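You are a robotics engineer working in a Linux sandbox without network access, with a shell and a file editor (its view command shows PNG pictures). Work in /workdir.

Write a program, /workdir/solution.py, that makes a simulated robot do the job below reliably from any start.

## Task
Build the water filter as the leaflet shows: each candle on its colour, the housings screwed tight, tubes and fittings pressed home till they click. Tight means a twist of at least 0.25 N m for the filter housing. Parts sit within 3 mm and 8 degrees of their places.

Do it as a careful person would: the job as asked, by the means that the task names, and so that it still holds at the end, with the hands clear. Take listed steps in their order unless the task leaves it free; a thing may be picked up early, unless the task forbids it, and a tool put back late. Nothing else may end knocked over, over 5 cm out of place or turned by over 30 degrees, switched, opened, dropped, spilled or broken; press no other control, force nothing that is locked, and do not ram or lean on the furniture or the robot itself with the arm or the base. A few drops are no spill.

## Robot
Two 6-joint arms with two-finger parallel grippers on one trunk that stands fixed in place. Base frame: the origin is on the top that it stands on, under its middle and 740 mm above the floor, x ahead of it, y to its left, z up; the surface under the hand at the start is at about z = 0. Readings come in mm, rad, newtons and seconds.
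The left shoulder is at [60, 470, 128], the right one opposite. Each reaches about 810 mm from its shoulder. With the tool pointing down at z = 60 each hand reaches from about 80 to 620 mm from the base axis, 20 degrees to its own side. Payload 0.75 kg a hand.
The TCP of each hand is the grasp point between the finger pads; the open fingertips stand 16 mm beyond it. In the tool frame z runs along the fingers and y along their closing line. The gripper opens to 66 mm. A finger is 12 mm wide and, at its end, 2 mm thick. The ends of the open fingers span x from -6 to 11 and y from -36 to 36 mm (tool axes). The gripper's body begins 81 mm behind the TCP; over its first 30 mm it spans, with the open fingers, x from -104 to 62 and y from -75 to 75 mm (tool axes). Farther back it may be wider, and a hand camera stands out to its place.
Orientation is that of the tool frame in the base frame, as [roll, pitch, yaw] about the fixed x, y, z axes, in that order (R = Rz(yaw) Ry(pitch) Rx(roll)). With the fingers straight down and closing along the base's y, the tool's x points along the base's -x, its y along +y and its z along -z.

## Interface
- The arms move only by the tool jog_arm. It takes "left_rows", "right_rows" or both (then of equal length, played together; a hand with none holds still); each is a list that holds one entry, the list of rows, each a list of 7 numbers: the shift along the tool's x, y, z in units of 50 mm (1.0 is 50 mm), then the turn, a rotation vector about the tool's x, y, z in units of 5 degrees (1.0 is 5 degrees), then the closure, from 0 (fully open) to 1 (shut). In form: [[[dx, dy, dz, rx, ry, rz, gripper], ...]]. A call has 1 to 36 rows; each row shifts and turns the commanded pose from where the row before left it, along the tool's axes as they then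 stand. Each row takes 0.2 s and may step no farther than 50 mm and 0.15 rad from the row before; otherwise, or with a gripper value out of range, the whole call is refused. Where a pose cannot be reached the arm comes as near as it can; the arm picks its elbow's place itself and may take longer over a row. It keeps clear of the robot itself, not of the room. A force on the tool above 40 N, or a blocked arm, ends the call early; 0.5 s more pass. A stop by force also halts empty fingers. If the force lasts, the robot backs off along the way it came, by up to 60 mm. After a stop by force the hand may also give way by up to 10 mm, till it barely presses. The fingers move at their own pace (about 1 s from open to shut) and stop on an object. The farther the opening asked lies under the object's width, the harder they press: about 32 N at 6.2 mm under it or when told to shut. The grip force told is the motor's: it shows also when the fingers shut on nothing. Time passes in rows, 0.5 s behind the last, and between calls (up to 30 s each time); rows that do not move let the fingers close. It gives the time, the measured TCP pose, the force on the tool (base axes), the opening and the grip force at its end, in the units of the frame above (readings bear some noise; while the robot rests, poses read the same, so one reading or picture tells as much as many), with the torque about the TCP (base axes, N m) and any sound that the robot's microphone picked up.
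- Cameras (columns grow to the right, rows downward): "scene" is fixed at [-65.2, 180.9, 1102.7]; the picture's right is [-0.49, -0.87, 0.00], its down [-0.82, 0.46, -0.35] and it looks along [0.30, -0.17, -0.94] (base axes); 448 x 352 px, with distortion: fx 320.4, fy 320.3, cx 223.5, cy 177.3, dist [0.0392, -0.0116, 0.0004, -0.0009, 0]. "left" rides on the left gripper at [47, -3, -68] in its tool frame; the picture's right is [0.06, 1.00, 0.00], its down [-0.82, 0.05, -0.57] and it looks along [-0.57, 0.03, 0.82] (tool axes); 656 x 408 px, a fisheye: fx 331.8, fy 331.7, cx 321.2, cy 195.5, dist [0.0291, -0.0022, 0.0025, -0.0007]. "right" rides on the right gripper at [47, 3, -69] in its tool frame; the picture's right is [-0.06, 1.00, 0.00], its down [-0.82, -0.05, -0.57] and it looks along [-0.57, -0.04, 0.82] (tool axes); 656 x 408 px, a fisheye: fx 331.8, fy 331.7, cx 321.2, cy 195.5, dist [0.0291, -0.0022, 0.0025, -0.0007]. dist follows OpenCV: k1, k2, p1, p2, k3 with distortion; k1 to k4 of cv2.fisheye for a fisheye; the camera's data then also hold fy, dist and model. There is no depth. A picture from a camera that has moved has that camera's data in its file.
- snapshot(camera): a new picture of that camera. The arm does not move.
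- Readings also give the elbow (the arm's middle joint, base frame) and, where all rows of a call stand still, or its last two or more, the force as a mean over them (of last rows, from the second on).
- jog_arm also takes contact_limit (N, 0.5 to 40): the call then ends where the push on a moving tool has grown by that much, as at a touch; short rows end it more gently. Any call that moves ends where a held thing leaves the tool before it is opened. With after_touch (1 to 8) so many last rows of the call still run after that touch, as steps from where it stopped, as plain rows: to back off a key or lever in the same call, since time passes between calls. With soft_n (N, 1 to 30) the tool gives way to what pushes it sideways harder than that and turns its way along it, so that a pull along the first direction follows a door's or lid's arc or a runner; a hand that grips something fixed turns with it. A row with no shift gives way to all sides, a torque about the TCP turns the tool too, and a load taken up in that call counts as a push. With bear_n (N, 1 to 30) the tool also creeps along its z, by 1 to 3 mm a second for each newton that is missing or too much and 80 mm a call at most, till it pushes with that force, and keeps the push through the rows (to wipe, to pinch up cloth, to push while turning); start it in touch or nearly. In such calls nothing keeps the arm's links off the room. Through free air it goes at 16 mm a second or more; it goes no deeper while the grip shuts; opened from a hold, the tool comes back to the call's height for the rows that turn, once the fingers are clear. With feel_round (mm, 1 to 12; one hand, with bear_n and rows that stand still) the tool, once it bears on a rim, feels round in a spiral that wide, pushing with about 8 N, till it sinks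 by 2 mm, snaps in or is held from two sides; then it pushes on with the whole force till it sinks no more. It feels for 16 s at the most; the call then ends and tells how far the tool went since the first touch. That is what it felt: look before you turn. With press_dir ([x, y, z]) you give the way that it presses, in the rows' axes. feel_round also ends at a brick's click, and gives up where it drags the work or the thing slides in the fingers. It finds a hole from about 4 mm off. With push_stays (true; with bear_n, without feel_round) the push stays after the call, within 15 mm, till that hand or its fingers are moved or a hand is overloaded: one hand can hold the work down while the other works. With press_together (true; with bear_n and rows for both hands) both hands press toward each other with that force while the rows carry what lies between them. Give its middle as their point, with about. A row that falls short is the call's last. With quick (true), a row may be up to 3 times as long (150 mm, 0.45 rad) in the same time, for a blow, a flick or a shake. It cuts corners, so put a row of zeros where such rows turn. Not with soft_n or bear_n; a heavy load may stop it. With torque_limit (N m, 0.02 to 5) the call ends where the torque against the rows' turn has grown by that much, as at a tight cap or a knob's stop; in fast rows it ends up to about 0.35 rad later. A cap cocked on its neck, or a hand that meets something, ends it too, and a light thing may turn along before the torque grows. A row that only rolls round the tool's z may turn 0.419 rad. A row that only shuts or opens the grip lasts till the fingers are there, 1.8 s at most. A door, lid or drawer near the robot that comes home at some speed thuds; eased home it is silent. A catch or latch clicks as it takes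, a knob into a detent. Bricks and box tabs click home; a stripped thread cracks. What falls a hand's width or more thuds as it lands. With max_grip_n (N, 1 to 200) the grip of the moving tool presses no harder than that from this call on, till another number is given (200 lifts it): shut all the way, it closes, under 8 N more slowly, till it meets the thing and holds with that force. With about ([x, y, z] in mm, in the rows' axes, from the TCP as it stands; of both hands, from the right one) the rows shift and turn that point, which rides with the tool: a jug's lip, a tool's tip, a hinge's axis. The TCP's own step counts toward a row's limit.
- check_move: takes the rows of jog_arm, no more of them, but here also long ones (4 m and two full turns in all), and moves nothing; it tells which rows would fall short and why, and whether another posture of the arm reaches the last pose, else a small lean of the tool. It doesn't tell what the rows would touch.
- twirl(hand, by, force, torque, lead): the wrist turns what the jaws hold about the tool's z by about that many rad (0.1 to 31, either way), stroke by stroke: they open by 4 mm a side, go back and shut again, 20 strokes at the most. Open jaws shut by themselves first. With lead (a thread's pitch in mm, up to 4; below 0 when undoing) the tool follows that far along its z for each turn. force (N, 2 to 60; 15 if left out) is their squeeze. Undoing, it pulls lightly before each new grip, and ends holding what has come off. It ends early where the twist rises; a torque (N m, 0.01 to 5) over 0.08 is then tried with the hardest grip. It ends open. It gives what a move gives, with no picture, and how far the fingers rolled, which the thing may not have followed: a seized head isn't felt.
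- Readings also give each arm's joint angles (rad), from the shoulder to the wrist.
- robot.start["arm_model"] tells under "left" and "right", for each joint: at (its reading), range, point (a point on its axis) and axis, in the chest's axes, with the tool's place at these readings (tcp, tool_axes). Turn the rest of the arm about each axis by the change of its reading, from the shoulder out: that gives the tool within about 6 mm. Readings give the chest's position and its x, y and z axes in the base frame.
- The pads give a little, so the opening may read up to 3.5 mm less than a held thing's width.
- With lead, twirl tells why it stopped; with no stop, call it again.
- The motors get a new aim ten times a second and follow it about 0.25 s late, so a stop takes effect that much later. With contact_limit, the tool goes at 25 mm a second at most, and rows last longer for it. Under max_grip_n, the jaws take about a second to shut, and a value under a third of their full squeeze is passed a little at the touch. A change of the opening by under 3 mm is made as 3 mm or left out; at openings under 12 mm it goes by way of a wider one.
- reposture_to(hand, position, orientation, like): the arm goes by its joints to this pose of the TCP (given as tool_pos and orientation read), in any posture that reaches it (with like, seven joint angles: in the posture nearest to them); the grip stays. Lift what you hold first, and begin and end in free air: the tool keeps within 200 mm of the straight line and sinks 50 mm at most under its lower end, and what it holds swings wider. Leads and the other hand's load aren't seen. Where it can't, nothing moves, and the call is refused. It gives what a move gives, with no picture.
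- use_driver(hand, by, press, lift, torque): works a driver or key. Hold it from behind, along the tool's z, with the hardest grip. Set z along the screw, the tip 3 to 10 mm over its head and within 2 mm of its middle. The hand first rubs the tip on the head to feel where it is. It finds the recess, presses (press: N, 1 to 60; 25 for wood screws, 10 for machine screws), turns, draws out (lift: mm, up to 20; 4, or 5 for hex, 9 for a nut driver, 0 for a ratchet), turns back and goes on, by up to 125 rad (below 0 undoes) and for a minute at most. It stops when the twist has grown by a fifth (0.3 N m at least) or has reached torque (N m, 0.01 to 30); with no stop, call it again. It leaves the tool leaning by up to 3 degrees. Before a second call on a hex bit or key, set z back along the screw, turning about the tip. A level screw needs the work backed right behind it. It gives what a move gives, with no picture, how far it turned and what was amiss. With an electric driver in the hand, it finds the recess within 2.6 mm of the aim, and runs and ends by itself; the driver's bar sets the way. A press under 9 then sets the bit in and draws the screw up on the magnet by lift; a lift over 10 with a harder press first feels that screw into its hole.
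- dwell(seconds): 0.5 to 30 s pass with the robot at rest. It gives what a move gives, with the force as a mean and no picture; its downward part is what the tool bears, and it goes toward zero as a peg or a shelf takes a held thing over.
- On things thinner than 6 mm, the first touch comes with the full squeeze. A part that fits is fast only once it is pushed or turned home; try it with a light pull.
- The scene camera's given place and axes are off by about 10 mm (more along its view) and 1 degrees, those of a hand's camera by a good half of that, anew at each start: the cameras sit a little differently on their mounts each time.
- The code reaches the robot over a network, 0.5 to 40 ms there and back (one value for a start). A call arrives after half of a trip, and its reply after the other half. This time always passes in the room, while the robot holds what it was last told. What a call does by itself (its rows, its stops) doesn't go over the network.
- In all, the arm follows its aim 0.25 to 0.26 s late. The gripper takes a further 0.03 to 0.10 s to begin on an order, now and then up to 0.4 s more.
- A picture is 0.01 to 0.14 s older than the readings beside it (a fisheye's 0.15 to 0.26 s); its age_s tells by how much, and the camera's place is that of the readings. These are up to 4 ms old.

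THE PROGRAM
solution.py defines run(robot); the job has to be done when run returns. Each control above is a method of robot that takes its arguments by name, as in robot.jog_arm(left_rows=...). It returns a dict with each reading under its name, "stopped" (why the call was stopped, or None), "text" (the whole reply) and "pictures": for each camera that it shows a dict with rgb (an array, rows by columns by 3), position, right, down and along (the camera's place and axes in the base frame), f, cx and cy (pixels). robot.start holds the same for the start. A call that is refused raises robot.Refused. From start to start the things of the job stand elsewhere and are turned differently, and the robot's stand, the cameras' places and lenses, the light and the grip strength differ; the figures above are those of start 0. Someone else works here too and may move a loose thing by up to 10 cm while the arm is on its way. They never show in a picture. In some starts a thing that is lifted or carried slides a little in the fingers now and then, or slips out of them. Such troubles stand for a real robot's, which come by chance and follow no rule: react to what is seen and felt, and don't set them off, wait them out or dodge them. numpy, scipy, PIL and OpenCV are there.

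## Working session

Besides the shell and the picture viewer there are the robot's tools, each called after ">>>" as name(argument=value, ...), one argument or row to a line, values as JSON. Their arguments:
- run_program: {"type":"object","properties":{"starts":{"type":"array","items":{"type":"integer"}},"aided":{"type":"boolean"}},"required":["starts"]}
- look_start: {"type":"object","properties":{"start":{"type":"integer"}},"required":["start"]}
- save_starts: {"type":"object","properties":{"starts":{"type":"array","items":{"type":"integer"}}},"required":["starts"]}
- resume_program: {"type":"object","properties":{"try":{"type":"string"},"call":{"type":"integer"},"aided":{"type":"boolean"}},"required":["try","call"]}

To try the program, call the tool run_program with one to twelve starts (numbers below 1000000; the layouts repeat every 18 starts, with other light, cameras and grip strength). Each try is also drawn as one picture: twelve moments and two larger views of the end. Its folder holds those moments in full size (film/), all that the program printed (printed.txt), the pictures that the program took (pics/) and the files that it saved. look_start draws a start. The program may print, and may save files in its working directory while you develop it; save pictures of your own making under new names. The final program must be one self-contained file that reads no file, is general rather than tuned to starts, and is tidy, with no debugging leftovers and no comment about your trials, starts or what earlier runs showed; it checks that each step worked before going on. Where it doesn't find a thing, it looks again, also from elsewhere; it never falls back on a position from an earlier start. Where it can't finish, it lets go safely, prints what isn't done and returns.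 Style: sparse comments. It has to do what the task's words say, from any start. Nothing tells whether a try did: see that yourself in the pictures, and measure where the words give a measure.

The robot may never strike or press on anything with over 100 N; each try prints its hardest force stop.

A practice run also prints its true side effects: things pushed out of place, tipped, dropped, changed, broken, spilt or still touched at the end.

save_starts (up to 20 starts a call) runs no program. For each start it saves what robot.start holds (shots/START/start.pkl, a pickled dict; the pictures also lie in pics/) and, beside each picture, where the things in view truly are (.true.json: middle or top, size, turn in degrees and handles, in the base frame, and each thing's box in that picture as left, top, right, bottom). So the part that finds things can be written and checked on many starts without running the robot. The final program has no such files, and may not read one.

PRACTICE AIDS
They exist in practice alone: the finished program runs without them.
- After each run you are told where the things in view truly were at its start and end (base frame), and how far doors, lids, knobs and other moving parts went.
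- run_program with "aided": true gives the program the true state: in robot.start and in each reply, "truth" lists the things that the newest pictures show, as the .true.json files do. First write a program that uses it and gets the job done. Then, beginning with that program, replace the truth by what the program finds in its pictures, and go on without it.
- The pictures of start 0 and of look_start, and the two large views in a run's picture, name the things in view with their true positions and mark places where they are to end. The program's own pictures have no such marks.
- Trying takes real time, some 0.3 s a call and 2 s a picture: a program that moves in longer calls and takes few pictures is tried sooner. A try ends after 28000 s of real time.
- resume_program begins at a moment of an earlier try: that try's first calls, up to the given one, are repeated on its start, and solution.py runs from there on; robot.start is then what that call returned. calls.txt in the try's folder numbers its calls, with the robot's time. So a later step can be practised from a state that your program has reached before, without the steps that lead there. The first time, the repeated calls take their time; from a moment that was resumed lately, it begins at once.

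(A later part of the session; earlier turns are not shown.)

```bash
cd /workdir && cat src/e_room.py
```

```text
# ---------------------------------------------------------------- the work place

def posts_at(T, posts):
    posts = np.array(posts, float)
    feet, tops = apply(T, posts[:, [0, 1, 3]]), apply(T, posts[:, [0, 1, 4]])
    return np.c_[(feet + tops)[:, :2] / 2, posts[:, 2], np.sort([feet[:, 2], tops[:, 2]], 0).T]


class Part:
    def __init__(self, name):
        self.name, self.sort, self.kind = name, name.split()[-1], KINDS[name]
        self.T = self.hold = self.source = self.place = None
        self.moved = self.fitted = self.done = False
        self.slide = np.eye(4)

    def posts(self, T=None):
        return posts_at(self.T if T is None else T, self.kind.posts)

    def points(self):
        return np.concatenate([circle([x, y, z], r, 8 if r > 10 else 3, None).points for x, y, r, *ends in self.kind.posts for z in ends])


def block(xs, ys, zs):
    return np.array(np.meshgrid(*(np.linspace(a, b, int(abs(b - a) / 22) + 2) for a, b in (xs, ys, zs)))).reshape(3, -1).T


BODY = np.concatenate([block((-20, 20), (-77, 77), (-75, -105)), block((-38, 30), (-17, 17), (-87, -135)),
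                       block((45, 62), (-10, 10), (-68, -97)), block((-30, 30), (-30, 30), (-160, -225))[::2],
                       apply(shift(-98, 0, -95) @ turn('y', 27), block((0, 40), (-26, 26), (0, -34)))])


def hand_points(width):
    points = []
    for z in (15, 5, -8, -22, -38, -55, -72):
        back, front = np.interp(z, (-72, -55, 15), (-20, -28, -1.2)), np.interp(z, (-72, -55, -38, 15), (20, 30, 20, 8.7))
        faces = np.interp(z, (-55, 15), (6.5, 0)), np.interp(z, (-55, -38, 15), (28, 25, 2))
        points += [(x, side * (width / 2 + y), z) for x in np.linspace(back, front, 3) for y in faces for side in (-1, 1)]
    return np.r_[points, BODY]


class Room:
    """What is known of the things on the table."""

    def __init__(self, arms):
        self.parts = [Part(name) for name, kind in KINDS.items() for _ in range(kind.count)]
        self.fixed = [(0, 0, 55, 0, 100), (0, 0, 28, 0, 600)] + [(*arm.points[0, :2], 60, 0, 150) for arm in arms]
        self.wall = self.leaflet = self.head = None
        self.rack_yaw = self.tray_yaw = 0.
        self.head_lost = False

    def posts(self, without=None):
        others = [part.posts() for part in self.parts if part.T is not None and part.hold is None and part is not without]
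        return np.concatenate([self.fixed, posts_at(self.head, HEAD_POSTS), *others])

    def screens(self, without=None):
        """The fitted parts, as posts that hide what lies behind them."""
        return [post + ([0, 0, -2.5, 0, -11] if part.name == 'housing' else [0, 0, 1, 0, 0])
                for part in self.parts if part.fitted and part.name != 'ring' and part is not without for post in part.posts()]

    def assembly(self, eye):
        """The edges of the head and of the housings that are tight on it."""
        housings = [placed(bowl_model, part.place) for part in self.parts if part.done and part.name == 'housing']
        return head_model(eye) + [edge for model in housings for edge in model(eye)]

    def move_head(self, T):
        T = upright(T[:3, 3] * [1, 1, 0], yaw_of(T))
        for part in self.parts:
            if part.fitted:
                part.T = T @ inv(self.head) @ part.T
        self.head = T

    def gaps(self, points, posts):
        across = np.hypot(points[:, :1] - posts[:, 0], points[:, 1:2] - posts[:, 1]) - posts[:, 2]
        over = np.maximum(posts[:, 3] - points[:, 2:], points[:, 2:] - posts[:, 4])
        gaps = (np.hypot(across.clip(0), over.clip(0)) + np.maximum(across, over).clip(None, 0)).min(1)
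        if self.wall is not None:
            gaps = np.minimum(gaps, 4 - apply(inv(self.wall), points)[:, 0])
        if self.leaflet is not None:
            x, y, z = apply(inv(self.leaflet[0] @ turn('y', 26)), points).T
            gaps = np.minimum(gaps, np.max([-x, np.abs(y) - self.leaflet[1], z - 295], 0))
        return gaps

    def spare(self, T, hand, posts):
        """The least room that the hand has at T, less a margin that grows toward the wrist."""
        points = apply(T, hand)
        gaps = np.minimum(self.gaps(points, posts), np.where(hand[:, 2] < -45, points[:, 2] - 35, np.inf))
        return (gaps - np.interp(hand[:, 2], (-90, 15), (8, 1.5))).min()

    def elbow_room(self, arm, q):
        return self.gaps(arm.bones(q), np.array(self.fixed[:2])).min() - 45

    def update(self, picture):
        """Takes over the places of the loose parts that a picture shows, and returns these parts."""
        picture, sightings, seen = picture.behind(self.screens()), [], []
        loose = [part for part in self.parts if not part.fitted and part.hold is None and part.kind.mark]
        for name, kind in {part.name: part.kind for part in loose}.items():
            for T in candidates(picture, kind):
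                found = refine(picture, kind.model, T, spread((8, 8, 2), (.5, .5, 10)), (6, 3, 2), kind.nudges, .8)
                whole = sum(len(edge.points) for edge in kind.model(apply(inv(found.T), picture.camera[:3, 3])))
                if found.hits > .55 * whole and apart(found.T, picture.camera) < 340:
                    sightings.append((found.hits / whole, name, found.T))
        sightings.sort(key=lambda s: -s[0])
        sightings = [s for k, s in enumerate(sightings) if all(apart(s[2], t[2]) > (44 if s[1] == t[1] == 'tube' else 24) for t in sightings[:k])]
        for limit in (30, 140, np.inf):
            for sighting in list(sightings):
                distances = {part: 150 if part.T is None else apart(part.T, sighting[2]) for part in loose
                             if part.name == sighting[1] and part not in seen}
                part = min(distances, key=distances.get, default=None)
                if part and distances[part] < min(limit, 151):
                    part.T = sighting[2]
                    seen.append(part)
                    sightings = [s for s in sightings if s is not sighting]
        rings = [part.T for part in seen if part.name == 'ring']
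        if len(rings) > 1:
            self.rack_yaw = np.degrees(np.arctan2(*(rings[0] - rings[1])[1::-1, 3]))
        for T in rings:
            T[:] = upright(T[:3, 3], self.rack_yaw)
        self.read_tray(seen)
        return seen

    def confirm(self, picture, part):
        """Whether a part that was let go of is still about where it was left."""
        model = spout_model if part.name == 'spout' else part.kind.model
        nudges = [turn('z', yaw) for yaw in (8, -8, 16, -16, 24, -24)] + around(5)
        found = refine(picture.behind(self.screens(part)), model, part.T, spread((5, 5, 2), (2, 2, 10)), (8, 5, 3, 2), nudges, .6)
        log(' confirm', picture.n, dg(inv(part.T) @ found.T), found.hits, found.tried)
        if found.hits > max(.55 * found.tried, 25):
            part.T = found.T
            return True
        return False

    def read_tray(self, seen):
        """The gauge and the elbow tell how their tray is turned, and where in it the spout stands."""
        gauge, elbow, spout = (next(part for part in self.parts if part.name == name) for name in ('gauge', 'elbow', 'spout'))
        if gauge in seen and elbow in seen and abs(apart(gauge.T, elbow.T) - 60.4) < 6:
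            self.tray_yaw = np.degrees(np.arctan2(*(elbow.T - gauge.T)[1::-1, 3])) + 53.4
        elif elbow in seen and abs(yaw_of(turn('z', -self.tray_yaw) @ elbow.T)) > 7:
            self.tray_yaw = yaw_of(elbow.T)
        if gauge in seen:
            gauge.T = upright(gauge.T[:3, 3], self.tray_yaw)
        for part, offset in ((elbow, (51, -.8)), (gauge, (87, -49.3))):
            if part in seen and not spout.moved:
                spout.T = upright(part.T[:3, 3] * [1, 1, 0], self.tray_yaw) @ shift(*offset) @ spout.kind.rest


def apart(A, B):
    return np.linalg.norm(A[:2, 3] - B[:2, 3])


def strain(room, arm, T):
    """How awkward a pose is for an arm."""
    stretch = np.linalg.norm(T[:3, 3] - 200 * T[:3, 2] - arm.points[1])
    q = arm.joints_for(T) if stretch < 600 else None
    if q is None or room.elbow_room(arm, q) < 0:
        return np.inf
    wrist, *sides = np.linalg.norm((apply(T, [(0, 0, -200), (0, 57, -49), (0, 0, -49), (0, -57, -49)]) - arm.points[1])[:, :2], axis=1)
    excess = np.maximum([(stretch - 500) / 30, (170 - wrist) / 30, (150 - min(sides)) / 7, (.7 - abs(q[4])) / .1], 0)
    return np.sum(excess ** 2) + (q[5] / 1.2) ** 2 + q[3] ** 2


def cost(room, arm, poses, hand, posts, bound=np.inf):
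    total = 0.
    for T in poses:
        spare = room.spare(T, hand, posts)
        total += ((max(14 - spare, 0) / 6) ** 2 + 30 * max(-spare, 0)) / len(poses)
    for T in poses:
        total += strain(room, arm, T) / len(poses) if total < bound else 0
    if total < bound and T[2, 3] < 160 and strain(room, arm, raised(arm, T, 160)) == np.inf:
        total += 50
    return total


def raised(arm, T, level):
    """T brought up to a level, and toward the shoulder or nearer to upright if it has to be."""
    T = shift(z=max(level - T[2, 3], 0)) @ T
    inward = unit((arm.points[1] - T[:3, 3] + 200 * T[:3, 2]) * [1, 1, 0])
    for _ in range(20):
        if np.linalg.norm(T[:3, 3] - 200 * T[:3, 2] - arm.points[1]) > 599.9:
            T = pose(p=5 * inward) @ T
    leaning = (pose(rot(share * np.cross(T[:3, 2], -UP)) @ T[:3, :3], T[:3, 3]) for share in (0, .2, .4))
    return next((U for U in leaning if arm.joints_for(U) is not None), T)


def straight(arm, first, last):
    """Joint goals that carry the tool along a straight line; None if it cannot go there."""
    A, B = arm.true_pose(first), arm.true_pose(last)
    steps = int(np.abs(last - first).max() / .12 + apart(A, B) / 50) + 2
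    way = [arm.joints_for(pose(arm.true_pose(q)[:3, :3], p)) for q, p in zip(np.linspace(first, last, steps), np.linspace(A[:3, 3], B[:3, 3], steps))]
    return None if any(q is None for q in way) or np.abs(np.diff(way, axis=0)).max() > .4 else way


def crossings(arm, start, goal):
    """Ways from above one pose to above another: the direct ones from low to high, then those round by the middle of the table."""
    for detour, level in [*product([None], range(60, 361, 30)), *product((60, 120), (180, 240, 300))]:
        corners = [raised(arm, start, level), raised(arm, goal, level)]
        if detour:
            corners[1:1] = [raised(arm, pose(p=detour * unit(([330, -200, 0] - T[:3, 3]) * [2, 1, 0])) @ T, level) for T in corners]
        if apart(corners[0], start) > 12:
            corners[:0] = [raised(arm, start, height) for height in np.linspace(start[2, 3], level, 4)[1:-1]]
        corners = [arm.joints_for(T) for T in corners]
        if any(q is None for q in corners):
            continue
        legs = list(zip(corners, corners[1:]))
        yield [q for a, b in legs for q in np.linspace(a, b, int(np.abs((b - a) * [2.5, 2, 2, 1, 1, 1]).max() / .12) + 2)]
        lines = [straight(arm, a, b) for a, b in legs]
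        if all(lines):
            yield sum(lines, [])


def travel(room, arm, goal, part=None):
    """Goes up, over and down to a pose, on the first way that is clear for the hand and what it holds."""
    posts, hand, start = room.posts(part), hand_points(max(arm.width, OPEN * (1 - arm.closure))), arm.tool
    load = apply(part.hold, part.points()) if part else hand[:12]
    last, best = arm.joints_for(goal), (-12, None)
    floor = 45 if all(other.fitted for other in room.parts if other.name == 'housing') else 100
    ends = [min(room.spare(T, hand, posts), 0) for T in (start, goal)]

    def spare(T):
        away = min(apart(T, start), apart(T, goal), 40)
        wanted = min(10, *(end + .1 * np.linalg.norm(T[:3, 3] - E[:3, 3]) * (away > 5) for end, E in zip(ends, (start, goal))))
        below = min(room.gaps(apply(T, load), posts).min(), apply(T, load)[:, 2].min() - floor) - .4 * away if away > 5 else np.inf
        return min(room.spare(T, hand, posts) - wanted, below)

    for over in crossings(arm, start, goal) if last is not None else ():
        poses, least = [arm.true_pose(q) for q in over], np.inf
        for T in poses + [*np.linspace(start, poses[0], 5)[1:-1], *np.linspace(goal, poses[-1], 5)[1:-1]]:
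            least = min(least, spare(T)) if least > best[0] else least
        if least > best[0] + 1:
            least = min(least, *(room.elbow_room(arm, q) for q in over))
        if least > best[0] + 1:
            best = least, [*over[:-1:2], over[-1], last]
        if best[0] > -1:
            break
    way = best[1]
    if way is None:
        raise Trouble('there is no clear way for the %s arm' % arm.side)
    if best[0] < -1: log(' tight way', best[0])  #dev
    if arm.drive([q for q, before in zip(way, [arm.q] + way) if np.abs(q - before).max() > 1e-4] or way[-1:], 45., wait=1):
        raise Trouble('the %s arm met something on its way' % arm.side)


def vantage(room, arm, spot, height=275, best_lean=0):
    """A good pose from which to look down on a spot."""
    hand, posts, best = hand_points(OPEN), room.posts(), (np.inf, None)
    for lean in (0, 15, 30, -15):
        for yaw in range(-180, 180, 20):
            T = hand_at([*spot[:2], 0], yaw, lean)
            sight = T[:3, :3] @ [-.33, 0, 1]
            T[:3, 3] += sight * height / sight[2] - T[:3, :3] @ arm.mount[:3, 3]
            score = ((lean - best_lean) / 15) ** 2 + cost(room, arm, [T], hand, posts, best[0])
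            if score < best[0]:
                best = score, T
    return best[1] if best[0] < 60 else None
```

```bash
cd /workdir && cat src/f_job.py
```

```text
# ---------------------------------------------------------------- taking parts

# How a part is held. low: height of the lowest fingertip on it; bite: from the fingertips to the middle of the contact;
# draw: the lift that frees it from its stand; leans: the best one first; spots: where the part's axis may lie in the tool.
Hold = namedtuple('Hold', 'low bite width opening draw yaws leans banks spots squeeze ease', defaults=((0,), ((3.75, 0),), 200, 14))
ROUND = range(-180, 180, 15)
HOLDS = {
    'ring': Hold(-.4, 3, 3.6, 17, 10, (0, 15, -15, 30, -30, 180, 165, -165, 150, -150), (0, 8, -8), spots=((3.75, 26.1), (3.75, -26.1)), squeeze=14, ease=3),
    'candle': Hold(50, 12, 36.5, 56, 10, ROUND, (0, 10, 20, 30, 40)),
    'bung': Hold(10.5, 4, 22.5, 38, 18, ROUND, (0, 15, -15, 25, -25, 35, -35)),
    'housing': Hold(66, 12, 53, 66, 10, ROUND, (0, 8, 16, 24), spots=((1, 0),)),
    'tube': Hold(39, 8, 9, 28, 26, (90, -90), (0, 10, 20, 30, 40), (0, 10, -10, 20, -20)),
    'gauge': Hold(27.5, 7, 39, 56, 26, ROUND, (0, 10, 20, 30, 40)),
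    'elbow': Hold(25, 8, 15, 32, 26, (90, -90), (0, 10, 20, 30, 40)),
    'knob': Hold(4, 7, 26, 42, 10, range(-180, 180, 36), (-25, -35, -15, 0, 15, 25, 35), ease=20),
    'spout': Hold(42, 8, 8, 30, 26, (-15, -5, -25), (42, 49), ease=7),
}

# How a part goes in. level: its foot when seated; entry: how far above that it meets its socket; top: where fingertips can
# press it; turns: those at which it fits; sure: how far it has to sink to be in; aside: from where its socket shows well.
Socket = namedtuple('Socket', 'level entry top clicks turns sure aside', defaults=(None, False, ROUND, 4.5, (0, 0)))
SOCKETS = {
    'ring': Socket(30.8, 14),
    'candle': Socket(DISC, 12, (0, 11, 75)),
    'bung': Socket(109.8, 9, (0, 0, 18), sure=2),
    'housing': Socket(34, 94, aside=(-45, 0)),
    'tube': Socket(29, 19, (0, 0, 53.5), True, (0, 180)),
    'gauge': Socket(29, 19, (0, 0, 43), True, (0,)),
    'elbow': Socket(29, 19, (0, 0, 41), True, (0,), aside=(20, 6)),
    'knob': Socket(35.5, 11, (0, 0, 19), True),
    'spout': Socket(29, 19, None, True, (0,), aside=(7, -24)),
}
PITCH, TURNS, TIGHT = 3., 3., .6

# The leaflet: each part with its place on the head.
STEPS = [(name, shift(x, y, SOCKETS[name.split()[-1]].level) @ turn('z', 180 * (name == 'spout'))) for name, x, y in [
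    *((colour + ' candle' if sort == 'candle' else sort, 0, y) for sort in ('ring', 'candle', 'bung', 'housing') for colour, y in BOSSES.items()),
    ('tube', NEAR_ROW, -45), ('tube', NEAR_ROW, 45), ('gauge', NEAR_ROW, 120), ('elbow', 0, 147.9), ('spout', 0, -147.9), ('knob', NEAR_ROW, -120)]]


def grasp_pose(hold, yaw, lean, bank, spot):
    height = hold.low + hold.bite * np.cos(np.radians(lean)) + 5 * np.sin(np.radians(abs(lean)))
    return hand_at([0, 0, height], yaw, lean, bank) @ shift(-spot[0], -spot[1], hold.bite - 15)


class Job:
    def __init__(self, robot):
        self.robot = robot
        self.right, self.left = Arm(robot, 'right'), Arm(robot, 'left')
        self.room = Room([self.right, self.left])
        self.loads = {self.right: None, self.left: None}
        self.busy = None

    def park(self, arm):
        part = self.loads[arm]
        if part:
            travel(self.room, arm, shift(z=SOCKETS[part.sort].entry + 18) @ self.room.head @ part.place @ inv(part.hold), part)
        else:
            travel(self.room, arm, hand_at([280, np.sign(arm.points[0, 1]) * 400, 260]))

    def use(self, arm):
        if self.busy not in (None, arm):
            self.park(self.busy)
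        self.busy = arm

    def prepare(self):
        room, right, left = self.room, self.right, self.left
        left.move(hand_at([280, 400, 280]))
        room.head = calibrate(right)
        right.closure, pictures = 0., []
        for spot, yaw, lean in (((330, -60, 225), 20, 12), ((350, -280, 230), 0, 15), ((400, -420, 230), 0, 10),
                                ((270, -400, 230), -85, 12), ((170, -350, 220), -90, 22)):
            right.move(hand_at(spot, yaw, lean), wait=1)
            pictures.append(right.look())
        right.move(hand_at([280, -400, 260]))
        room.wall = find_border(pictures[3:], -90, 450, 1000)[0]
        leaflet, length = find_border(pictures[:3], 0, room.head[0, 3] + 70, LEAFLET + 15)
        room.leaflet = None if leaflet is None else (leaflet, max(LEAFLET - length / 2, length / 2))
        calibrate(left, room.head)
        left.closure = 0.
        for spot, yaw, lean in (((340, 200, 225), -60, 5), ((170, 180, 225), -60, 5)):
            left.move(hand_at(spot, yaw, lean), wait=1)
            pictures.append(left.look())
        left.move(hand_at([280, 400, 260]))
        for picture in pictures:
            room.update(picture)

    def plan(self, arm, part, place):
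        """The effort and the best way to hold a part, and its place on the head turned to suit that."""
        hold, socket, posts, ways, bound = HOLDS[part.sort], SOCKETS[part.sort], self.room.posts(part), [], 400
        wide, narrow = hand_points(hold.opening), hand_points(min(hold.width + 10, OPEN))
        seat = self.room.head @ place @ shift(z=socket.entry + 3 if part.sort == 'ring' else 0)
        for bank, lean, spot in product(hold.banks, hold.leans, hold.spots):
            slant = ((lean - hold.leans[0]) / hold.ease) ** 2 + (bank / 10) ** 2
            places = {}
            for yaw in hold.yaws:
                G = grasp_pose(hold, yaw, lean, bank, spot)
                A = part.T @ G
                stops = [A, A @ shift(z=-50), part.slide @ A, shift(z=hold.draw + 15) @ part.slide @ A]
                effort = slant + cost(self.room, arm, stops, wide, posts, bound - slant)
                choices = ROUND if socket.turns is ROUND else [(yaw + angle) % 360 for angle in socket.turns]
                for there in set(choices) - set(places):
                    B = seat @ turn('z', there - yaw) @ G
                    places[there] = cost(self.room, arm, [B, B @ shift(z=-40), shift(z=socket.entry + 18) @ B], narrow, posts, bound - slant)
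                there = min(choices, key=places.get)
                ways.append((effort + places[there], G, place @ turn('z', there - yaw)))
                ways[-1] += ((arm.side, yaw, there, lean, bank, spot, round(float(effort - slant), 1), round(float(places[there]), 1)),)  #dev
                bound = min(bound, ways[-1][0] + 10)
        for way in sorted(ways, key=lambda way: way[0])[:15]:
            if way[0] < bound and arm.may_go(part.T @ way[1]) and arm.may_go(part.slide @ part.T @ way[1]):
                self.chosen, way = way[3], way[:3]  #dev
                return way
        return np.inf, None, None

    def find(self, arm, part):
        """Looks where the part was last seen, then around there, then over the whole table."""
        spots = [np.array([x, y]) for y in (-180, -380, 20, -540, 160) for x in (430, 230)]
        if part.T is not None:
            last = part.T[:2, 3]
            spots = [last + step for step in ((0, 0), (-80, 0), (80, 0), (0, 80), (0, -80))] + sorted(spots, key=lambda s: np.linalg.norm(s - last))
        arm.closure = 0.
        for k, spot in enumerate(spots):
            T = vantage(self.room, arm, spot)
            if T is not None:
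                travel(self.room, arm, T)
                picture = arm.look()
                if part in self.room.update(picture) or part.T is not None and part.moved and self.room.confirm(picture, part):
                    return
                log(' not seen', self.robot.n, spot)
            if k == 4:
                part.T = None
        raise Trouble('no %s is found' % part.name)

    def see_spout(self, arm, spout):
        """Only from straight above does the hook show which way it points."""
        arm.closure = 0.
        T = vantage(self.room, arm, apply(spout.T, [0, 20, 0]), 330, -15)
        if T is None:
            return False
        travel(self.room, arm, T)
        return self.room.confirm(arm.look(), spout)

    def track(self, arm, part, mm, degrees):
        """Sees again where a part stands that the hand is about to take."""
        sigma = spread((mm, mm, .5), (.3, .3, .01 if HOLDS[part.sort].yaws is ROUND or part.sort in ('ring', 'spout') else degrees))
        found = refine(arm.look().behind(self.room.screens(part)), part.kind.model, part.T, sigma, (2 * mm + 6, 10, 6, 3, 2), around(mm), .5)
        log(' track', self.robot.n, dg(inv(part.T) @ found.T), found.hits, found.tried)
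        if found.hits < max(.33 * found.tried, 12):
            raise Trouble('the %s is not where it was' % part.name)
        part.T = found.T

    def grasp(self, arm, part, place):
        """Takes hold of a part so that it can go to a place."""
        hold = HOLDS[part.sort]
        _, G, part.place = self.plan(arm, part, place)
        if G is None:
            raise Trouble('the %s cannot be reached' % part.name)
        log(' plan', self.chosen)
        arm.closure = 1 - hold.opening / OPEN
        travel(self.room, arm, part.T @ G @ shift(z=-50))
        self.track(arm, part, 7, 8)
        arm.reach(part.T @ G @ shift(z=-28), part.T @ G @ shift(z=-8), stride=12)
        self.track(arm, part, 2, 2)
        arm.settle(part.T @ G, within=1.3, height=.7, tries=5)
        log(' at', dg(inv(part.T @ G) @ arm.tool))
        if np.linalg.norm((inv(part.T @ G) @ arm.tool)[:3, 3]) > 5:
            raise Trouble('the hand does not get to the %s' % part.name)
        part.hold = inv(arm.tool) @ part.T
        part.hold = shift(y=-apply(part.hold @ G, [0, 0, 15 - hold.bite])[1]) @ part.hold
        self.loads[arm], part.fitted, part.moved = part, False, True
        arm.grip(0, max_grip_n=hold.squeeze)
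        log(' width', arm.width, arm.reply[arm.side + '_finger_force'])
        self.check_hold(arm)
        if part.slide[:3, 3].any():
            slide, part.slide = part.slide, np.eye(4)
            arm.reach(slide @ arm.tool, stride=7)

    def take(self, arm, part, place):
        self.grasp(arm, part, place)
        part.source = arm.tool @ part.hold
        arm.reach(shift(z=HOLDS[part.sort].draw + 15) @ arm.tool, stride=8)
        self.check_hold(arm)

    def holds(self, arm):
        width = HOLDS[self.loads[arm].sort].width
        return abs(arm.width - width) < min(4, .5 * width)

    def check_hold(self, arm):
        part = self.loads[arm]
        if not self.holds(arm):
            raise Trouble('the %s is not in the fingers' % part.name)
        part.T = arm.tool @ part.hold

    def see_hold(self, arm, picture):
        """Learns how the part lies in the fingers now."""
        self.check_hold(arm)
        part, pads = self.loads[arm], shift(4, 0, 7)
        model = placed(part.kind.whole or part.kind.model, inv(pads) @ part.hold)
        sigma = {'ring': spread(1, 3), 'spout': spread((3, .4, 3), (1, 4, 1))}.get(part.sort, spread((1, .3, 1), (.3, 2, .5)))
        slips = [turn('y', sign * angle) for angle in (10, 22, 35, 48) for sign in (1, -1)]
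        slips += [shift(x, 0, z) for x, z in ((0, 4), (4, 0), (-4, 0), (0, -4), (0, 9), (4, 5))]
        found = refine(picture, model, arm.tool @ pads, sigma, (16, 10, 6, 3, 2), slips, .75)
        log(' hand', self.robot.n, dg(inv(arm.tool @ pads) @ found.T), found.hits, found.tried)
        if found.hits > .35 * found.tried:
            part.hold = inv(arm.tool) @ found.T @ inv(pads) @ part.hold
        part.T = arm.tool @ part.hold

    def see_head(self, picture, part):
        """The head as it stands in this picture, which is truer close by than the arm's own reckoning."""
        room = self.room
        picture = picture.behind(room.screens(part) + ([] if part.sort == 'ring' else list(part.posts() + [0, 0, 1, 0, 0])))
        found = refine(picture, room.assembly, room.head, spread((3, 3, 1), (.15, .15, .5)), (14, 8, 5, 3, 2), around(5) + around(12, 8), .5)
        log(' head', dg(inv(room.head) @ found.T), found.hits, found.tried)
        if found.tried < 30:
            return room.head
        room.head_lost = found.hits < max(.35 * found.tried, 15)
        if room.head_lost:
            raise Trouble('the head is not where it was')
        if apart(found.T @ part.place, room.head @ part.place) > 2.5 and found.hits > 50:
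            room.move_head(found.T)
        return found.T

    def find_head_again(self, arm):
        room = self.room
        travel(room, arm, vantage(room, arm, apply(room.head, [-30, 100 * (arm is self.left), 0]), 370), self.loads[arm])
        picture = arm.look()
        nudges = [step @ turn('z', yaw) for k in range(7) for step in around(17 * k, max(6 * k, 1)) for yaw in (0, 8, -8)]
        found = refine(picture, room.assembly, room.head, spread((15, 15, 1), (.2, .2, 6)), (16, 8, 4, 2), nudges, .5)
        log(' head again', self.robot.n, dg(inv(room.head) @ found.T), found.hits, found.tried)
        if found.hits > max(.3 * found.tried, 80):
            room.move_head(found.T)
        room.head_lost = False

    def hover(self, arm, place, height, aside=(0, 0)):
        """Holds the part over its place; returns that place as seen from there."""
        part = self.loads[arm]
        self.check_hold(arm)
        arm.reach(self.room.head @ shift(*aside, height) @ place @ inv(part.hold), stride=10)
        picture = arm.look()
        self.see_hold(arm, picture)
        return self.see_head(picture, part) @ place

    def height(self, arm, seat):
        return (inv(seat) @ arm.tool @ self.loads[arm].hold)[2, 3]

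    def is_in(self, arm, part, seat, height):
        """Whether the held part has clicked, or else looks to be in its socket below some height."""
        if 'snap' in arm.heard:
            return True
        self.see_hold(arm, arm.look())
        off = inv(seat) @ part.T
        log(' seen', dg(off), nt(self, part, seat))
        return off[2, 3] < height and np.hypot(*off[:2, 3]) < 6.5 and tilt_of(off) < 12

    def sink(self, arm, part, seat):
        """Lowers the held part onto its socket, and feels for the opening if it lands on the rim."""
        socket = SOCKETS[part.sort]
        entry, inside = socket.entry, socket.entry - socket.sure
        for level in (entry - 3.5, max(entry - 8, 3)):
            arm.move(seat @ shift(z=level) @ inv(part.hold), stride=3)
            log(' in', dg(inv(seat) @ arm.tool @ part.hold), arm.force)
            if not inside < self.height(arm, seat) < level + 1.5:
                break
        for force in (9, 12) if part.sort == 'bung' else ():
            if self.height(arm, seat) > inside:
                arm.bear(-force * UP, part.hold[:3, 3])
                log(' borne', dg(inv(seat) @ arm.tool @ part.hold), arm.force)
        if self.height(arm, seat) > inside and part.sort != 'bung':
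            arm.push(5, bear_n=5, feel_round=4, press_dir=[float(v) for v in -arm.tool[2, :3]])
            log(' felt', dg(inv(seat) @ arm.tool @ part.hold), arm.force)

    def enter(self, arm, part):
        """Brings the held part into its socket."""
        socket = SOCKETS[part.sort]
< truncated lines 277-323 >
...ousing over its candle onto the thread."""
        travel(self.room, arm, shift(z=112) @ self.room.head @ part.place @ inv(part.hold), part)
        seat = self.hover(arm, part.place, 106, SOCKETS['housing'].aside)
        arm.reach(seat @ shift(z=104) @ inv(part.hold), stride=15)
        arm.settle(seat @ shift(z=97) @ inv(part.hold), part.hold[:3, 3], 1.5, 3)
        arm.reach(*(seat @ shift(z=height) @ inv(part.hold) for height in (75, 45)), stride=8)
        seat = self.hover(arm, part.place, 20)
        arm.settle(seat @ shift(z=13.7) @ inv(part.hold), part.hold[:3, 3], .6, 2)
        log(' over', self.robot.n, dg(inv(seat) @ arm.tool @ part.hold), arm.force)
        arm.move(seat @ shift(z=5.7) @ inv(part.hold), stride=3, wait=1)
        log(' in', dg(inv(seat) @ arm.tool @ part.hold), arm.force)
        if (inv(seat) @ arm.tool @ part.hold)[2, 3] > 12.7:
            raise Trouble('the housing does not get down to its thread')
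        return seat

    def screw(self, arm, seat):
        """Turns a housing down stroke by stroke: briskly at first, slowly near the end of its thread."""
        heading = np.degrees(np.arctan2(*(seat[:3, 3] - arm.points[1])[1::-1]))
        turned, stroke, brisk = 0., 2.4, 2 * np.pi * TURNS - .9
        while turned < 2 * np.pi * (TURNS + 1):
            start = hand_at(apply(seat, [0, 0, 82.7 + PITCH * max(TURNS - turned / 2 / np.pi, 0)]), heading + np.degrees(stroke / 2))
            arm.reach(start)
            arm.settle(start, (0, 0, 0), 1, 3, 3)
            if abs(arm.grip(0, max_grip_n=200) - HOLDS['housing'].width) > 4:
                raise Trouble('the housing is not in the fingers')
            first, stopped = arm.q[5], None
            quick = np.clip(brisk - turned, 0, stroke)
            for angle, step in ((quick, .3), (stroke - quick, .035)):
                n = int(np.ceil(angle / step))
                if n and not stopped:
                    row = [0., 0., float(PITCH * angle / n / 2 / np.pi / 50), 0., 0., float(np.degrees(angle / n) / 5), 1.]
                    stopped = arm.jog([row] * n, torque_limit=.2)['stopped']
            turned += arm.q[5] - first
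            log(' turn', self.robot.n, round(np.degrees(turned)), dg(inv(start) @ arm.tool), arm.force, arm.torque, nt(self, 'housing', seat))
            if stopped:
                for _ in range(12):
                    arm.jog([[0., 0., 0., 0., 0., .15, 1.]] + arm.still(3))
                    log('   tight', dg(inv(start) @ arm.tool), arm.torque, nt(self, 'housing', seat))
                    if arm.torque[2] > TIGHT:
                        arm.grip(OPEN)
                        return
            arm.grip(OPEN)
        self.reseat(arm, seat, heading)
        raise Trouble('the housing does not come tight')

    def reseat(self, arm, seat, heading):
        """A housing that spins freely has missed its thread: lifts it a little and sets it down again."""
        T = hand_at(apply(seat, [0, 0, 80]), heading)
        arm.reach(T)
        arm.settle(T, (0, 0, 0), 1, 2, 4)
        arm.grip(0)
        arm.move(shift(z=15) @ T, stride=3)
        arm.settle(shift(z=15) @ T, (0, 0, 80), .7, 6, 4)
        arm.move(shift(z=6) @ T, stride=2, wait=1)
        log(' reseated', dg(inv(T) @ arm.tool), arm.force, nt(self, 'housing', seat))
        arm.grip(OPEN)

    def let_go(self, arm):
        part = self.loads[arm]
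        part.T, part.hold, self.loads[arm] = arm.tool @ part.hold, None, None
        arm.grip(min(max(arm.width, HOLDS[part.sort].width) + 12, OPEN))

    def inspect(self, arm, part):
        """Draws back and tells whether a part is home: by its click, or else by how it looks."""
        room, socket = self.room, SOCKETS[part.sort]
        arm.back_off(80 if part.sort == 'spout' else 40)
        part.T = room.head @ part.place
        if socket.clicks and 'snap' in arm.heard:
            log(' AFTER snap', self.robot.n, nt(self, part, part.T))
            return True
        arm.grip(OPEN)
        picture = arm.look()
        head = self.see_head(picture, part)
        screens = room.screens(part) + (list(posts_at(head, HEAD_POSTS)) if part.sort == 'ring' else [])
        found = refine(picture.behind(screens), part.kind.model, head @ part.place, spread(3, 4), nudges=[shift(z=6), shift(z=12), *around(4)], enough=.5)
        off = inv(head @ part.place) @ found.T
        log(' AFTER', part.sort, self.robot.n, dg(off), found.hits, found.tried, nt(self, part, found.T), arm.heard)
        if part.sort == 'housing':
            room.move_head(head)
        part.T = room.head @ part.place @ off
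        there = found.hits > .35 * found.tried and np.hypot(*off[:2, 3]) < 4
        part.fitted = there or part.sort == 'housing'
        return there and off[2, 3] < 2.5 and tilt_of(off) < 6 and not socket.clicks

    def poise(self, arm, part, poses):
        """Brings the shut fingers over the best of some poses; returns that pose as seen from there."""
        posts, hand = self.room.posts(part), hand_points(0)
        T = min(poses, key=lambda T: (tilt_of(T @ DOWN) / 5) ** 2 + cost(self.room, arm, [T, shift(z=25) @ T], hand, posts))
        arm.closure = .5
        travel(self.room, arm, shift(z=25) @ T)
        T = inv(self.room.head) @ T
        T = self.see_head(arm.look(), part) @ T
        arm.grip(0, max_grip_n=200)
        return T

    def tamp(self, arm, part):
        """Presses a part that stands too high home with the fingertips."""
        socket, seat = SOCKETS[part.sort], self.room.head @ part.place
        top = apply(seat, socket.top)
        T = self.poise(arm, part, [hand_at(top, yaw_of(seat) + yaw, lean) @ shift(-3.75, 0, -15)
                                   for yaw in HOLDS[part.sort].yaws for lean in (0, 10, 20)])
        arm.settle(pose(p=apply(part.T, socket.top) - top + 4 * UP) @ T, within=.7)
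        arm.move(T, stride=3)
        foot = apply(inv(T), seat[:3, 3])
        for force in (10, 17, 24, 30, 34, 36) if socket.clicks else (10, 17, 22):
            if 'snap' not in arm.heard and arm.tool[2, 3] > T[2, 3] - 4:
                arm.bear(force * unit(seat[:3, 3] - top), foot)
                log(' tamp', force, dg(inv(T) @ arm.tool), arm.force, arm.heard, nt(self, part, seat))
        arm.bear(-2 * UP, foot)

    def nudge(self, arm, part):
        """Strokes the high side of a ring that hangs askew outward and down over its boss."""
        out, middle = -unit(part.T[:3, 2] * [1, 1, 0]), (self.room.head @ part.place)[:3, 3] * [1, 1, 0]
        heading = np.degrees(np.arctan2(out[1], out[0]))
        T = self.poise(arm, part, [hand_at(middle + 22.5 * out + 55 * UP, heading + back + yaw) @ shift(edge, 0, -15)
                                   for back, edge in ((0, -8.7), (180, 1.2)) for yaw in (0, 25, -25)])
        arm.settle(T, within=.7, height=1.5)
        for outward, down in ((1, 10), (2.7, 12), (3.3, 17)):
            arm.move(pose(p=outward * out - down * UP) @ T, stride=3)
            log(' nudge', dg(inv(T) @ arm.tool), arm.force, nt(self, part, T))

    def attempt(self, arm, part, place):
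        """One go at fitting a part, from wherever it is now; tells whether it is home."""
        part.fitted &= part.sort != 'spout'
        if part.fitted and part.sort != 'housing':
            arm.heard = ''
            (self.nudge if part.sort == 'ring' else self.tamp)(arm, part)
            home = self.inspect(arm, part)
            part.fitted &= home or not SOCKETS[part.sort].clicks
            return home
        if part.hold is None and not part.fitted:
            if part.sort == 'spout':
                self.present_spout(part, place)
            else:
                self.find(arm, part)
            self.take(arm, part, place)
        seat = self.room.head @ place
        if part.sort == 'ring':
            self.hook(arm, part)
        elif part.sort != 'housing':
            self.press(arm, part, self.enter(arm, part))
        elif not part.fitted:
            seat = self.cover(arm, part)
        if not part.fitted:
            self.let_go(arm)
            part.fitted = True
        if part.sort == 'housing':
            self.screw(arm, seat)
        return self.inspect(arm, part)

    def recover(self, arm):
        """Gets the hand out of the work after a mishap."""
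        part = self.loads[arm]
        if part:
            arm.jog(arm.still(3))
            if not self.holds(arm):
                part.T, part.hold, self.loads[arm] = arm.tool @ part.hold, None, None
        if not self.loads[arm] and arm.tool[2, 3] < 150:
            arm.grip(min(arm.width + 10, OPEN))
            arm.back_off(30)
        if arm.tool[2, 3] < 215:
            arm.move(raised(arm, arm.tool, min(arm.tool[2, 3] + 110, 225)), stride=15)

    def put_back(self, arm):
        part = self.loads[arm]
        if not part:
            return
        home = part.source @ inv(part.hold)
        travel(self.room, arm, shift(z=HOLDS[part.sort].draw + 15) @ home, part)
        arm.settle(shift(z=HOLDS[part.sort].draw) @ home, part.hold[:3, 3])
        arm.move(home, stride=4, contact_limit=12)
        self.let_go(arm)
        self.recover(arm)

    def persist(self, step, failure, tries=5):
        """Repeats a step till it tells that it has worked."""
        for _ in range(tries):
            try:
                if self.room.head_lost:
                    self.find_head_again(self.busy)
                if step():
                    return
            except Trouble as trouble:
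                log(' TROUBLE', self.robot.n, trouble)
                self.recover(self.busy)
        raise Trouble(failure)

    def choose_arm(self, part, place):
        arms = [self.left, self.right] if part.sort in ('tube', 'gauge', 'elbow') else [self.right]
        arms = [arm for arm in arms if self.loads[arm] is (None if part.hold is None else part)]
        if len(arms) > 1 and part.T is not None:
            arms.sort(key=lambda arm: arm is not self.busy if part.fitted else self.plan(arm, part, place)[0])
        self.use(arms[0])
        return arms[0]

    def install(self, name, place):
        part = next(part for part in self.room.parts if part.name == name and not part.done)
        log('=====', part.name, self.robot.n, self.robot.t)
        self.persist(lambda: self.attempt(self.choose_arm(part, place), part, place), 'the %s could not be fitted' % name, 6)
        part.done = True

    def clear_way(self, name, place):
        if name == 'bung' and place[1, 3] > 0:
            self.persist(self.free_bungs, 'the bungs cannot be reached')
        if name == 'elbow':
            self.persist(self.fetch_spout, 'the spout cannot be taken')

    def free_bungs(self):
        """Slides the strip of bungs out of the corner beside the plinth; it is slid back with the last of them."""
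        arm, parts, place = self.right, self.room.parts, shift(z=SOCKETS['bung'].level)
        bungs = [part for part in parts if part.name == 'bung']
        log('===== slide', self.robot.n)
        self.use(arm)
        for bung in bungs:
            if bung.T is None:
                self.find(arm, bung)
        bungs.sort(key=lambda bung: bung.T[0, 3])
        parts[:] = bungs + [part for part in parts if part not in bungs]
        self.find(arm, bungs[1])
        stands, way, efforts = [bung.T for bung in bungs], unit((bungs[2].T - bungs[0].T)[:3, 3] * [1, 1, 0]), {}
        for distance in range(0, 121, 20):
            for bung, T in zip(bungs, stands):
                bung.T = pose(p=distance * way) @ T
            efforts[distance] = self.plan(arm, bungs[0], place)[0] + distance / 8 + 8 * (distance > 0)
            if efforts[distance] < 20 + distance / 8:
                break
        for bung, T in zip(bungs, stands):
            bung.T = T
        slide = pose(p=min(efforts, key=efforts.get) * way)
        log(' efforts', efforts)
        if slide[:3, 3].any():
            bungs[2].slide = slide
            self.grasp(arm, bungs[2], place)
            self.let_go(arm)
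            bungs[2].slide = inv(slide)
            for bung in bungs[:2]:
                bung.T = slide @ bung.T
        return True

    def fetch_spout(self):
        """The spout stands in the way of the elbow, so it is taken up before its turn."""
        spout, place = self.room.parts[-1], dict(STEPS)['spout']
        log('===== fetch spout', self.robot.n)
        if spout.hold is None:
            self.present_spout(spout, place)
            self.take(self.right, spout, place)
        self.use(self.left)
        return True

    def present_spout(self, spout, place):
        """The left hand turns the spout in its tray, so that the right hand can take it the way round that it needs."""
        left, right = self.left, self.right
        self.use(right if spout.moved and spout.T[1, 3] < 0 else left)
        if spout.moved:
            self.see_spout(self.busy, spout)
        else:
            self.find(left, next(part for part in self.room.parts if part.name == 'elbow'))
        stand, way, efforts = spout.T, unit((right.points[1] - spout.T[:3, 3]) * [1, 1, 0]), {}

        def turned(T, angle, distance):
            return upright(T[:3, 3] + distance * way, angle) @ pose(T[:3, :3])

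        for angle, distance in product((0, 25, 45, 65), (0, 15, 30)) if stand[1, 3] > 0 else [(0, 0)]:
            spout.T = turned(stand, angle, distance)
            efforts[angle, distance] = self.plan(right, spout, place)[0] + angle / 15 + distance / 3 + 3 * (angle + distance > 0)
        spout.T, change = stand, np.array(min(efforts, key=efforts.get))
        log(' turn spout', *change)
        if change.any():
            self.use(left)
            self.grasp(left, spout, inv(self.room.head) @ turned(stand, *change))
            left.reach(*(shift(z=2) @ turned(spout.T, *share * change) @ inv(spout.hold) for share in np.linspace(0, 1, 15)))
            left.reach(shift(z=-2) @ left.tool)
            self.check_hold(left)
            self.let_go(left)
            left.back_off(80)
            self.see_spout(left, spout)
        self.use(right)

    def finish(self):
        """Puts back whatever is still held and takes both hands clear of the work."""
        for arm in sorted(self.loads, key=lambda arm: arm is not self.busy):
            for step in (self.recover, self.put_back, self.park):
                try:
                    step(arm)
                except (Trouble, self.robot.Refused) as trouble:
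                    print('While clearing away:', trouble)


def run(robot):
    job, left_to_do = Job(robot), list(STEPS)
    try:
        job.prepare()
        while left_to_do:
            job.clear_way(*left_to_do[0])
            job.install(*left_to_do[0])
            left_to_do.pop(0)
        print('The water filter is built.')
    except (Trouble, robot.Refused) as trouble:
        print('Stopped: %s. Not fitted: %s.' % (trouble, ', '.join(name for name, _ in left_to_do)))
    if job.room.head is not None:
        job.finish()
```

```bash
cd /workdir && sed -n 232,272p src/a_vision.py; echo ......; sed -n 272,326p src/f_job.py; echo ......; cat dev.py exp.py build.py
```

```text
                      line(.95 * back + .05 * root, root, [-1, -s, 0], 30, 'dark'),
                      line(.95 * rim + .05 * np.array(ridge), ridge, [1, s, 1], 30, 'dark')]
        return edges
    return model


class Picture:
    """A hand camera's picture, with the camera's place in the room and in the tool."""

    def __init__(self, data, tool, mount, width, cast=None):
        self.data, self.tool, self.mount, self.width = data, tool, mount, width
        rgb = data['rgb'].astype(np.float32)
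        smooth = cv2.GaussianBlur(rgb, (0, 0), 1.5)
        low = smooth.min(2)
        white = np.median(smooth[low >= np.percentile(low, 96)], 0)
        self.cast = np.clip(white / white[1], [.86, 1, .84], [1.16, 1, 1.1]) if cast is None else cast
        self.img = cv2.GaussianBlur(rgb / np.float32(self.cast * np.clip(white[1], 165, 240)), (0, 0), .7)
        self.free = np.ones(low.shape, np.uint8)
        self.free[:4], self.free[-4:], self.free[:, :4], self.free[:, -4:] = 0, 0, 0, 0
        self.screens = []

    @property
    def camera(self):
        return self.tool @ self.mount

    def behind(self, posts):
        """The same picture, without what these posts hide."""
        picture = copy(self)
        picture.screens = posts
        return picture

    def mask_fingers(self):
        for s in (-1, 1):
            y = self.width / 2
            corners = np.array([(9.5, y - 1, 15.3), (-1.8, y - 1, 15.3), (-34, y + 8, -75), (-34, y + 90, -75), (30, y + 60, -68),
                                (24, y + 45, -38), (19, y + 21, -24), (9.5, y + 2.3, 15.3)]) * [1, s, 1]
            outline = np.concatenate([np.linspace(a, b, 12) for a, b in zip(corners, np.roll(corners, -1, 0))])
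            cv2.fillPoly(self.free, [self.project(apply(inv(self.mount), outline)).round().astype(np.int32)], 0)

    def project(self, P):
        d = self.data
......
            log(' felt', dg(inv(seat) @ arm.tool @ part.hold), arm.force)

    def enter(self, arm, part):
        """Brings the held part into its socket."""
        socket = SOCKETS[part.sort]
        travel(self.room, arm, shift(z=socket.entry + 18) @ self.room.head @ part.place @ inv(part.hold), part)
        for nudge in [np.eye(4)] * 2 + around(1.5, 3):
            seat = self.hover(arm, part.place, socket.entry + 8, socket.aside)
            if any(socket.aside):
                arm.reach(seat @ shift(z=socket.entry + 8) @ inv(part.hold), stride=8)
            arm.settle(seat @ nudge @ shift(z=socket.entry + 2.5) @ inv(part.hold), part.hold[:3, 3], .7, 1.2)
            log(' over', self.robot.n, dg(inv(seat) @ arm.tool @ part.hold), nt(self, part, seat))
            arm.heard = ''
            self.sink(arm, part, seat @ nudge)
            if self.is_in(arm, part, seat, socket.entry - socket.sure + .5):
                return seat
            arm.move(shift(z=socket.entry + 8 - self.height(arm, seat)) @ arm.tool, stride=5)
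        raise Trouble('the %s does not go in' % part.name)

    def press(self, arm, part, seat):
        """Presses the held part straight down, ever harder, till it clicks or is home."""
        clicks = SOCKETS[part.sort].clicks
        while self.height(arm, seat) > 4:
            before = self.height(arm, seat)
            arm.move(seat @ shift(z=max(before - 7, 1.5)) @ inv(part.hold), stride=3.5)
            log(' down', dg(inv(seat) @ arm.tool @ part.hold), arm.force)
            if self.height(arm, seat) > before - 2.5:
                break
        for force in (12, 16, 20, 24, 28, 31, 34, 36):
            arm.bear(-force * UP, part.hold[:3, 3])
            height = self.height(arm, seat)
            log(' press', force, dg(inv(seat) @ arm.tool @ part.hold), arm.force, arm.heard, nt(self, part, seat))
            if height < (-9 if part.sort == 'spout' else -3.5) or ('snap' in arm.heard and force >= 20 if clicks else force >= 16 and height < .8):
                break
        arm.bear(-2 * UP, part.hold[:3, 3])
        if clicks and not self.is_in(arm, part, seat, 8):
            raise Trouble('the %s has missed its socket' % part.name)

    def hook(self, arm, part):
        """Hooks the ring's far side over its boss and draws it snug, so that it falls home when let go."""
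        grip = unit(apply(inv(part.hold), [3.75, 0, 13]) * [1, 1, 0])
        dip = pose(p=26 * grip) @ pose(rot(np.radians(8) * np.cross(grip, UP))) @ pose(p=-26 * grip)
        travel(self.room, arm, shift(z=44) @ self.room.head @ part.place @ dip @ inv(part.hold), part)
        seat = self.hover(arm, part.place @ dip, 32) @ inv(dip)
        level = DISC + 2.2 - part.place[2, 3] - apply(inv(part.hold), [(-1.2, 0, 15), (8.7, 0, 15)])[:, 2].min()
        for slack, height, within in ((3, 7, 1.), (3, 0, 1.5), (-1, 0, .6)):
            arm.settle(seat @ pose(p=(level + height) * UP - slack * grip) @ dip @ inv(part.hold), part.hold[:3, 3], within, 1., 5)
            log(' hook', self.robot.n, dg(inv(seat) @ arm.tool @ part.hold), grip, arm.force)
        self.check_hold(arm)

    def cover(self, arm, part):
        """Lowers a housing over its candle onto the thread."""
        travel(self.room, arm, shift(z=112) @ self.room.head @ part.place @ inv(part.hold), part)
        seat = self.hover(arm, part.place, 106, SOCKETS['housing'].aside)
        arm.reach(seat @ shift(z=104) @ inv(part.hold), stride=15)
......


CALLS=[]
import sys, pickle, traceback, time
np.set_printoptions(precision=2, suppress=True, linewidth=200)
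_log = open('log.txt', 'w')
def log(*a, **k):
    print(*a, file=_log, **k); _log.flush()
def dg(T):
    x = to_vec(T); return np.r_[x[:3], np.degrees(x[3:])]
class Spy:
    def __init__(s, robot, n=0):
        s._r = robot; s.n = n; s.start = robot.start; s.Refused = robot.Refused; s.truth = None; s.t = 0
    def __getattr__(s, name):
        f = getattr(s._r, name)
        def call(**kw):
            r = f(**kw); s.n += 1; s.truth = r.get('truth') or s.truth; s.t = r.get('t', s.t)
            if name=='jog_arm': CALLS.append((s.n,sys._getframe(2).f_code.co_name,sys._getframe(3).f_code.co_name,kw,{k:v for k,v in r.items() if k=='t' or k=='stopped' or k.startswith(list(kw)[0][:4])}))
            extra = [l for l in r['text'].split('\n') if not l.startswith(('left', 'right', 'chest', 't:', 'taken', 'stops so far', 'stopped in', 'hardest press'))]
            if extra or r.get('stopped'): log('   #%d t=%.0f' % (s.n, s.t), name, (r.get('stopped') or '').split('; the comm')[0], extra)
            return r
        return call
_look = Arm.look
PICS = []
def _dlook(self, *a, **k):
    p = _look(self, *a, **k)
    n = self.robot.n
    pickle.dump(dict(data=p.data, tool=p.tool, mount=p.mount, width=p.width, q=p.q, side=self.side, truth=self.robot.truth), open('p%04d.pkl' % n, 'wb'))
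    p.n = n
    return p
Arm.look = _dlook
STATE = None
def save_state(J):
    arms = {a.side: {k: getattr(a, k) for k in ('offsets', 'base', 'slack', 'mount', 'closure', 'axes', 'points', 'zero', 'limits', 'home', 'side', 'cast')} for a in (J.right, J.left)}
    room = {k: v for k, v in vars(J.room).items() if k != 'parts'}
    parts = [{k: v for k, v in vars(p).items() if k != 'kind'} for p in J.room.parts]
    pickle.dump((J.robot.n, arms, room, parts), open('s%04d.pkl' % J.robot.n, 'wb')); log('STATE', J.robot.n); pickle.dump(CALLS,open('calls.pkl','wb'))
def checkpoint(J):
    J.right.jog(J.right.still(1)); save_state(J)
def begin(robot):
    if STATE is None:
        J = Job(Spy(robot)); J.prepare(); checkpoint(J); return J
    import base64
    n, arms, room, parts = pickle.loads(base64.b64decode(STATE)); robot = Spy(robot, n)
    init = Arm.__init__
    def restore(a, robot, side):
        a.robot = robot; a.heard = ''; vars(a).update(arms[side]); a.read(robot.start)
    Arm.__init__ = restore; J = Job(robot); Arm.__init__ = init
    vars(J.room).update(room)
    for p, d in zip(J.room.parts, parts): vars(p).update(d); p.kind = KINDS[p.name]
    J.loads[J.right] = next((p for p in J.room.parts if p.hold is not None), None); J.busy = J.left if J.left.tool[1, 3] < 350 else J.right
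    return J
TN={'cream candle':'sediment','black candle':'carbon','green candle':'mineral'}
def nt(J,name,T):
    name=getattr(name,'name',name); name=TN.get(name,name)
    ts=[t for t in J.robot.truth or [] if name in t['name']]
    if ts:
        t=min(ts,key=lambda t:np.linalg.norm(np.array(t['centre'][:2])-T[:2,3])); return 'TRUE %s z%s tilt %s yaw %s'%(t['centre'][:2],t['foot_top_z'],t['tilt'],t['yaw'])
    return ''
def drop_test(J,guard):
    import random
    random.seed(int(J.robot.start['pictures']['scene']['f']))
    R=J.room; steps=dict(STEPS)
    def one(name):
        part=next(p for p in R.parts[::-1] if p.name==name and not p.done); place=steps[name]; part.done=True
        log('===== drop',name,J.robot.n)
        arm=J.choose_arm(part,place)
        if name=='spout': J.present_spout(part,place)
        else: J.find(arm,part)
        J.take(arm,part,place)
        dr=arm.drive; share=random.uniform(.15,.85)
        arm.drive=lambda goals,*a,**k: dr(goals[:max(1,int(share*len(goals)))],*a,**k)
        try: travel(R,arm,shift(z=SOCKETS[part.sort].entry+18)@R.head@part.place@inv(part.hold),part)
        finally: del arm.drive
        J.let_go(arm); arm.grip(OPEN); T=part.T; log(' dropped at',dg(T)); part.T=None; J.recover(arm)
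        spot=T[:2,3]
        for h,lean in ((275,0),(215,0)):
            V=vantage(R,arm,spot,h,lean)
            if V is None: continue
            travel(R,arm,V); arm.look(); log(' look',J.robot.n,nt(J,part,T))
            ts=[t for t in J.robot.truth or [] if TN.get(name,name) in t['name']]
            if ts: spot=np.array(min(ts,key=lambda t:np.linalg.norm(np.array(t['centre'][:2])-T[:2,3])-200*(t['tilt']>20))['centre'][:2],float)
    for name in ['ring','ring','bung','bung','knob','cream candle','black candle','green candle','tube','tube','gauge','spout','elbow','housing','housing','housing','ring','bung']: guard(one,name)
def run(robot):
    J=begin(robot); t0=time.time()
    def guard(f,*a):
        try: f(*a)
        except Exception as e:
            log('FAILED',f.__name__,a[:1],e if isinstance(e,Trouble) else traceback.format_exc())
            try:
                arm=J.busy; J.recover(arm); J.put_back(arm)
            except Exception: log(traceback.format_exc())
            return True
    if robot.start['pictures'].get('scene',{}).get('f') in (409.8,346.9,307.9): return drop_test(J,guard)
    ps=J.persist; J.persist=lambda s,f,n=3: ps(s,f,min(n,4))
    n=sum(p.done for p in J.room.parts)
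    for k,(name,place) in enumerate(STEPS):
        if k<n or J.robot.n>1300: continue
        guard(J.clear_way,name,place)
        if guard(J.install,name,place):
            p=next(p for p in J.room.parts if p.name==name and not p.done); p.done=True
            if name=='housing': p.place=place
        checkpoint(J)
    guard(J.finish); log('END',J.robot.n,J.robot.t)
import sys,glob,base64
s=''.join(open(f).read() for f in sorted(glob.glob('/workdir/src/*.py')))
clean=''.join(l for l in s.splitlines(True) if not l.strip().startswith('log(') and not l.rstrip().endswith('#dev'))
open('/workdir/sol.py','w').write(s+'\ndef log(*a): pass\ndef nt(*a): pass\ndef dg(*a): pass\n')
if len(sys.argv)==1: s=clean
if len(sys.argv)>1:
    s+=open('/workdir/dev.py').read()
    for f in sys.argv[1:]:
        s+=open(f).read() if f.endswith('.py') else 'STATE = %r\n'%base64.b64encode(open(f,'rb').read())
open('/workdir/solution.py','w').write(s)
```

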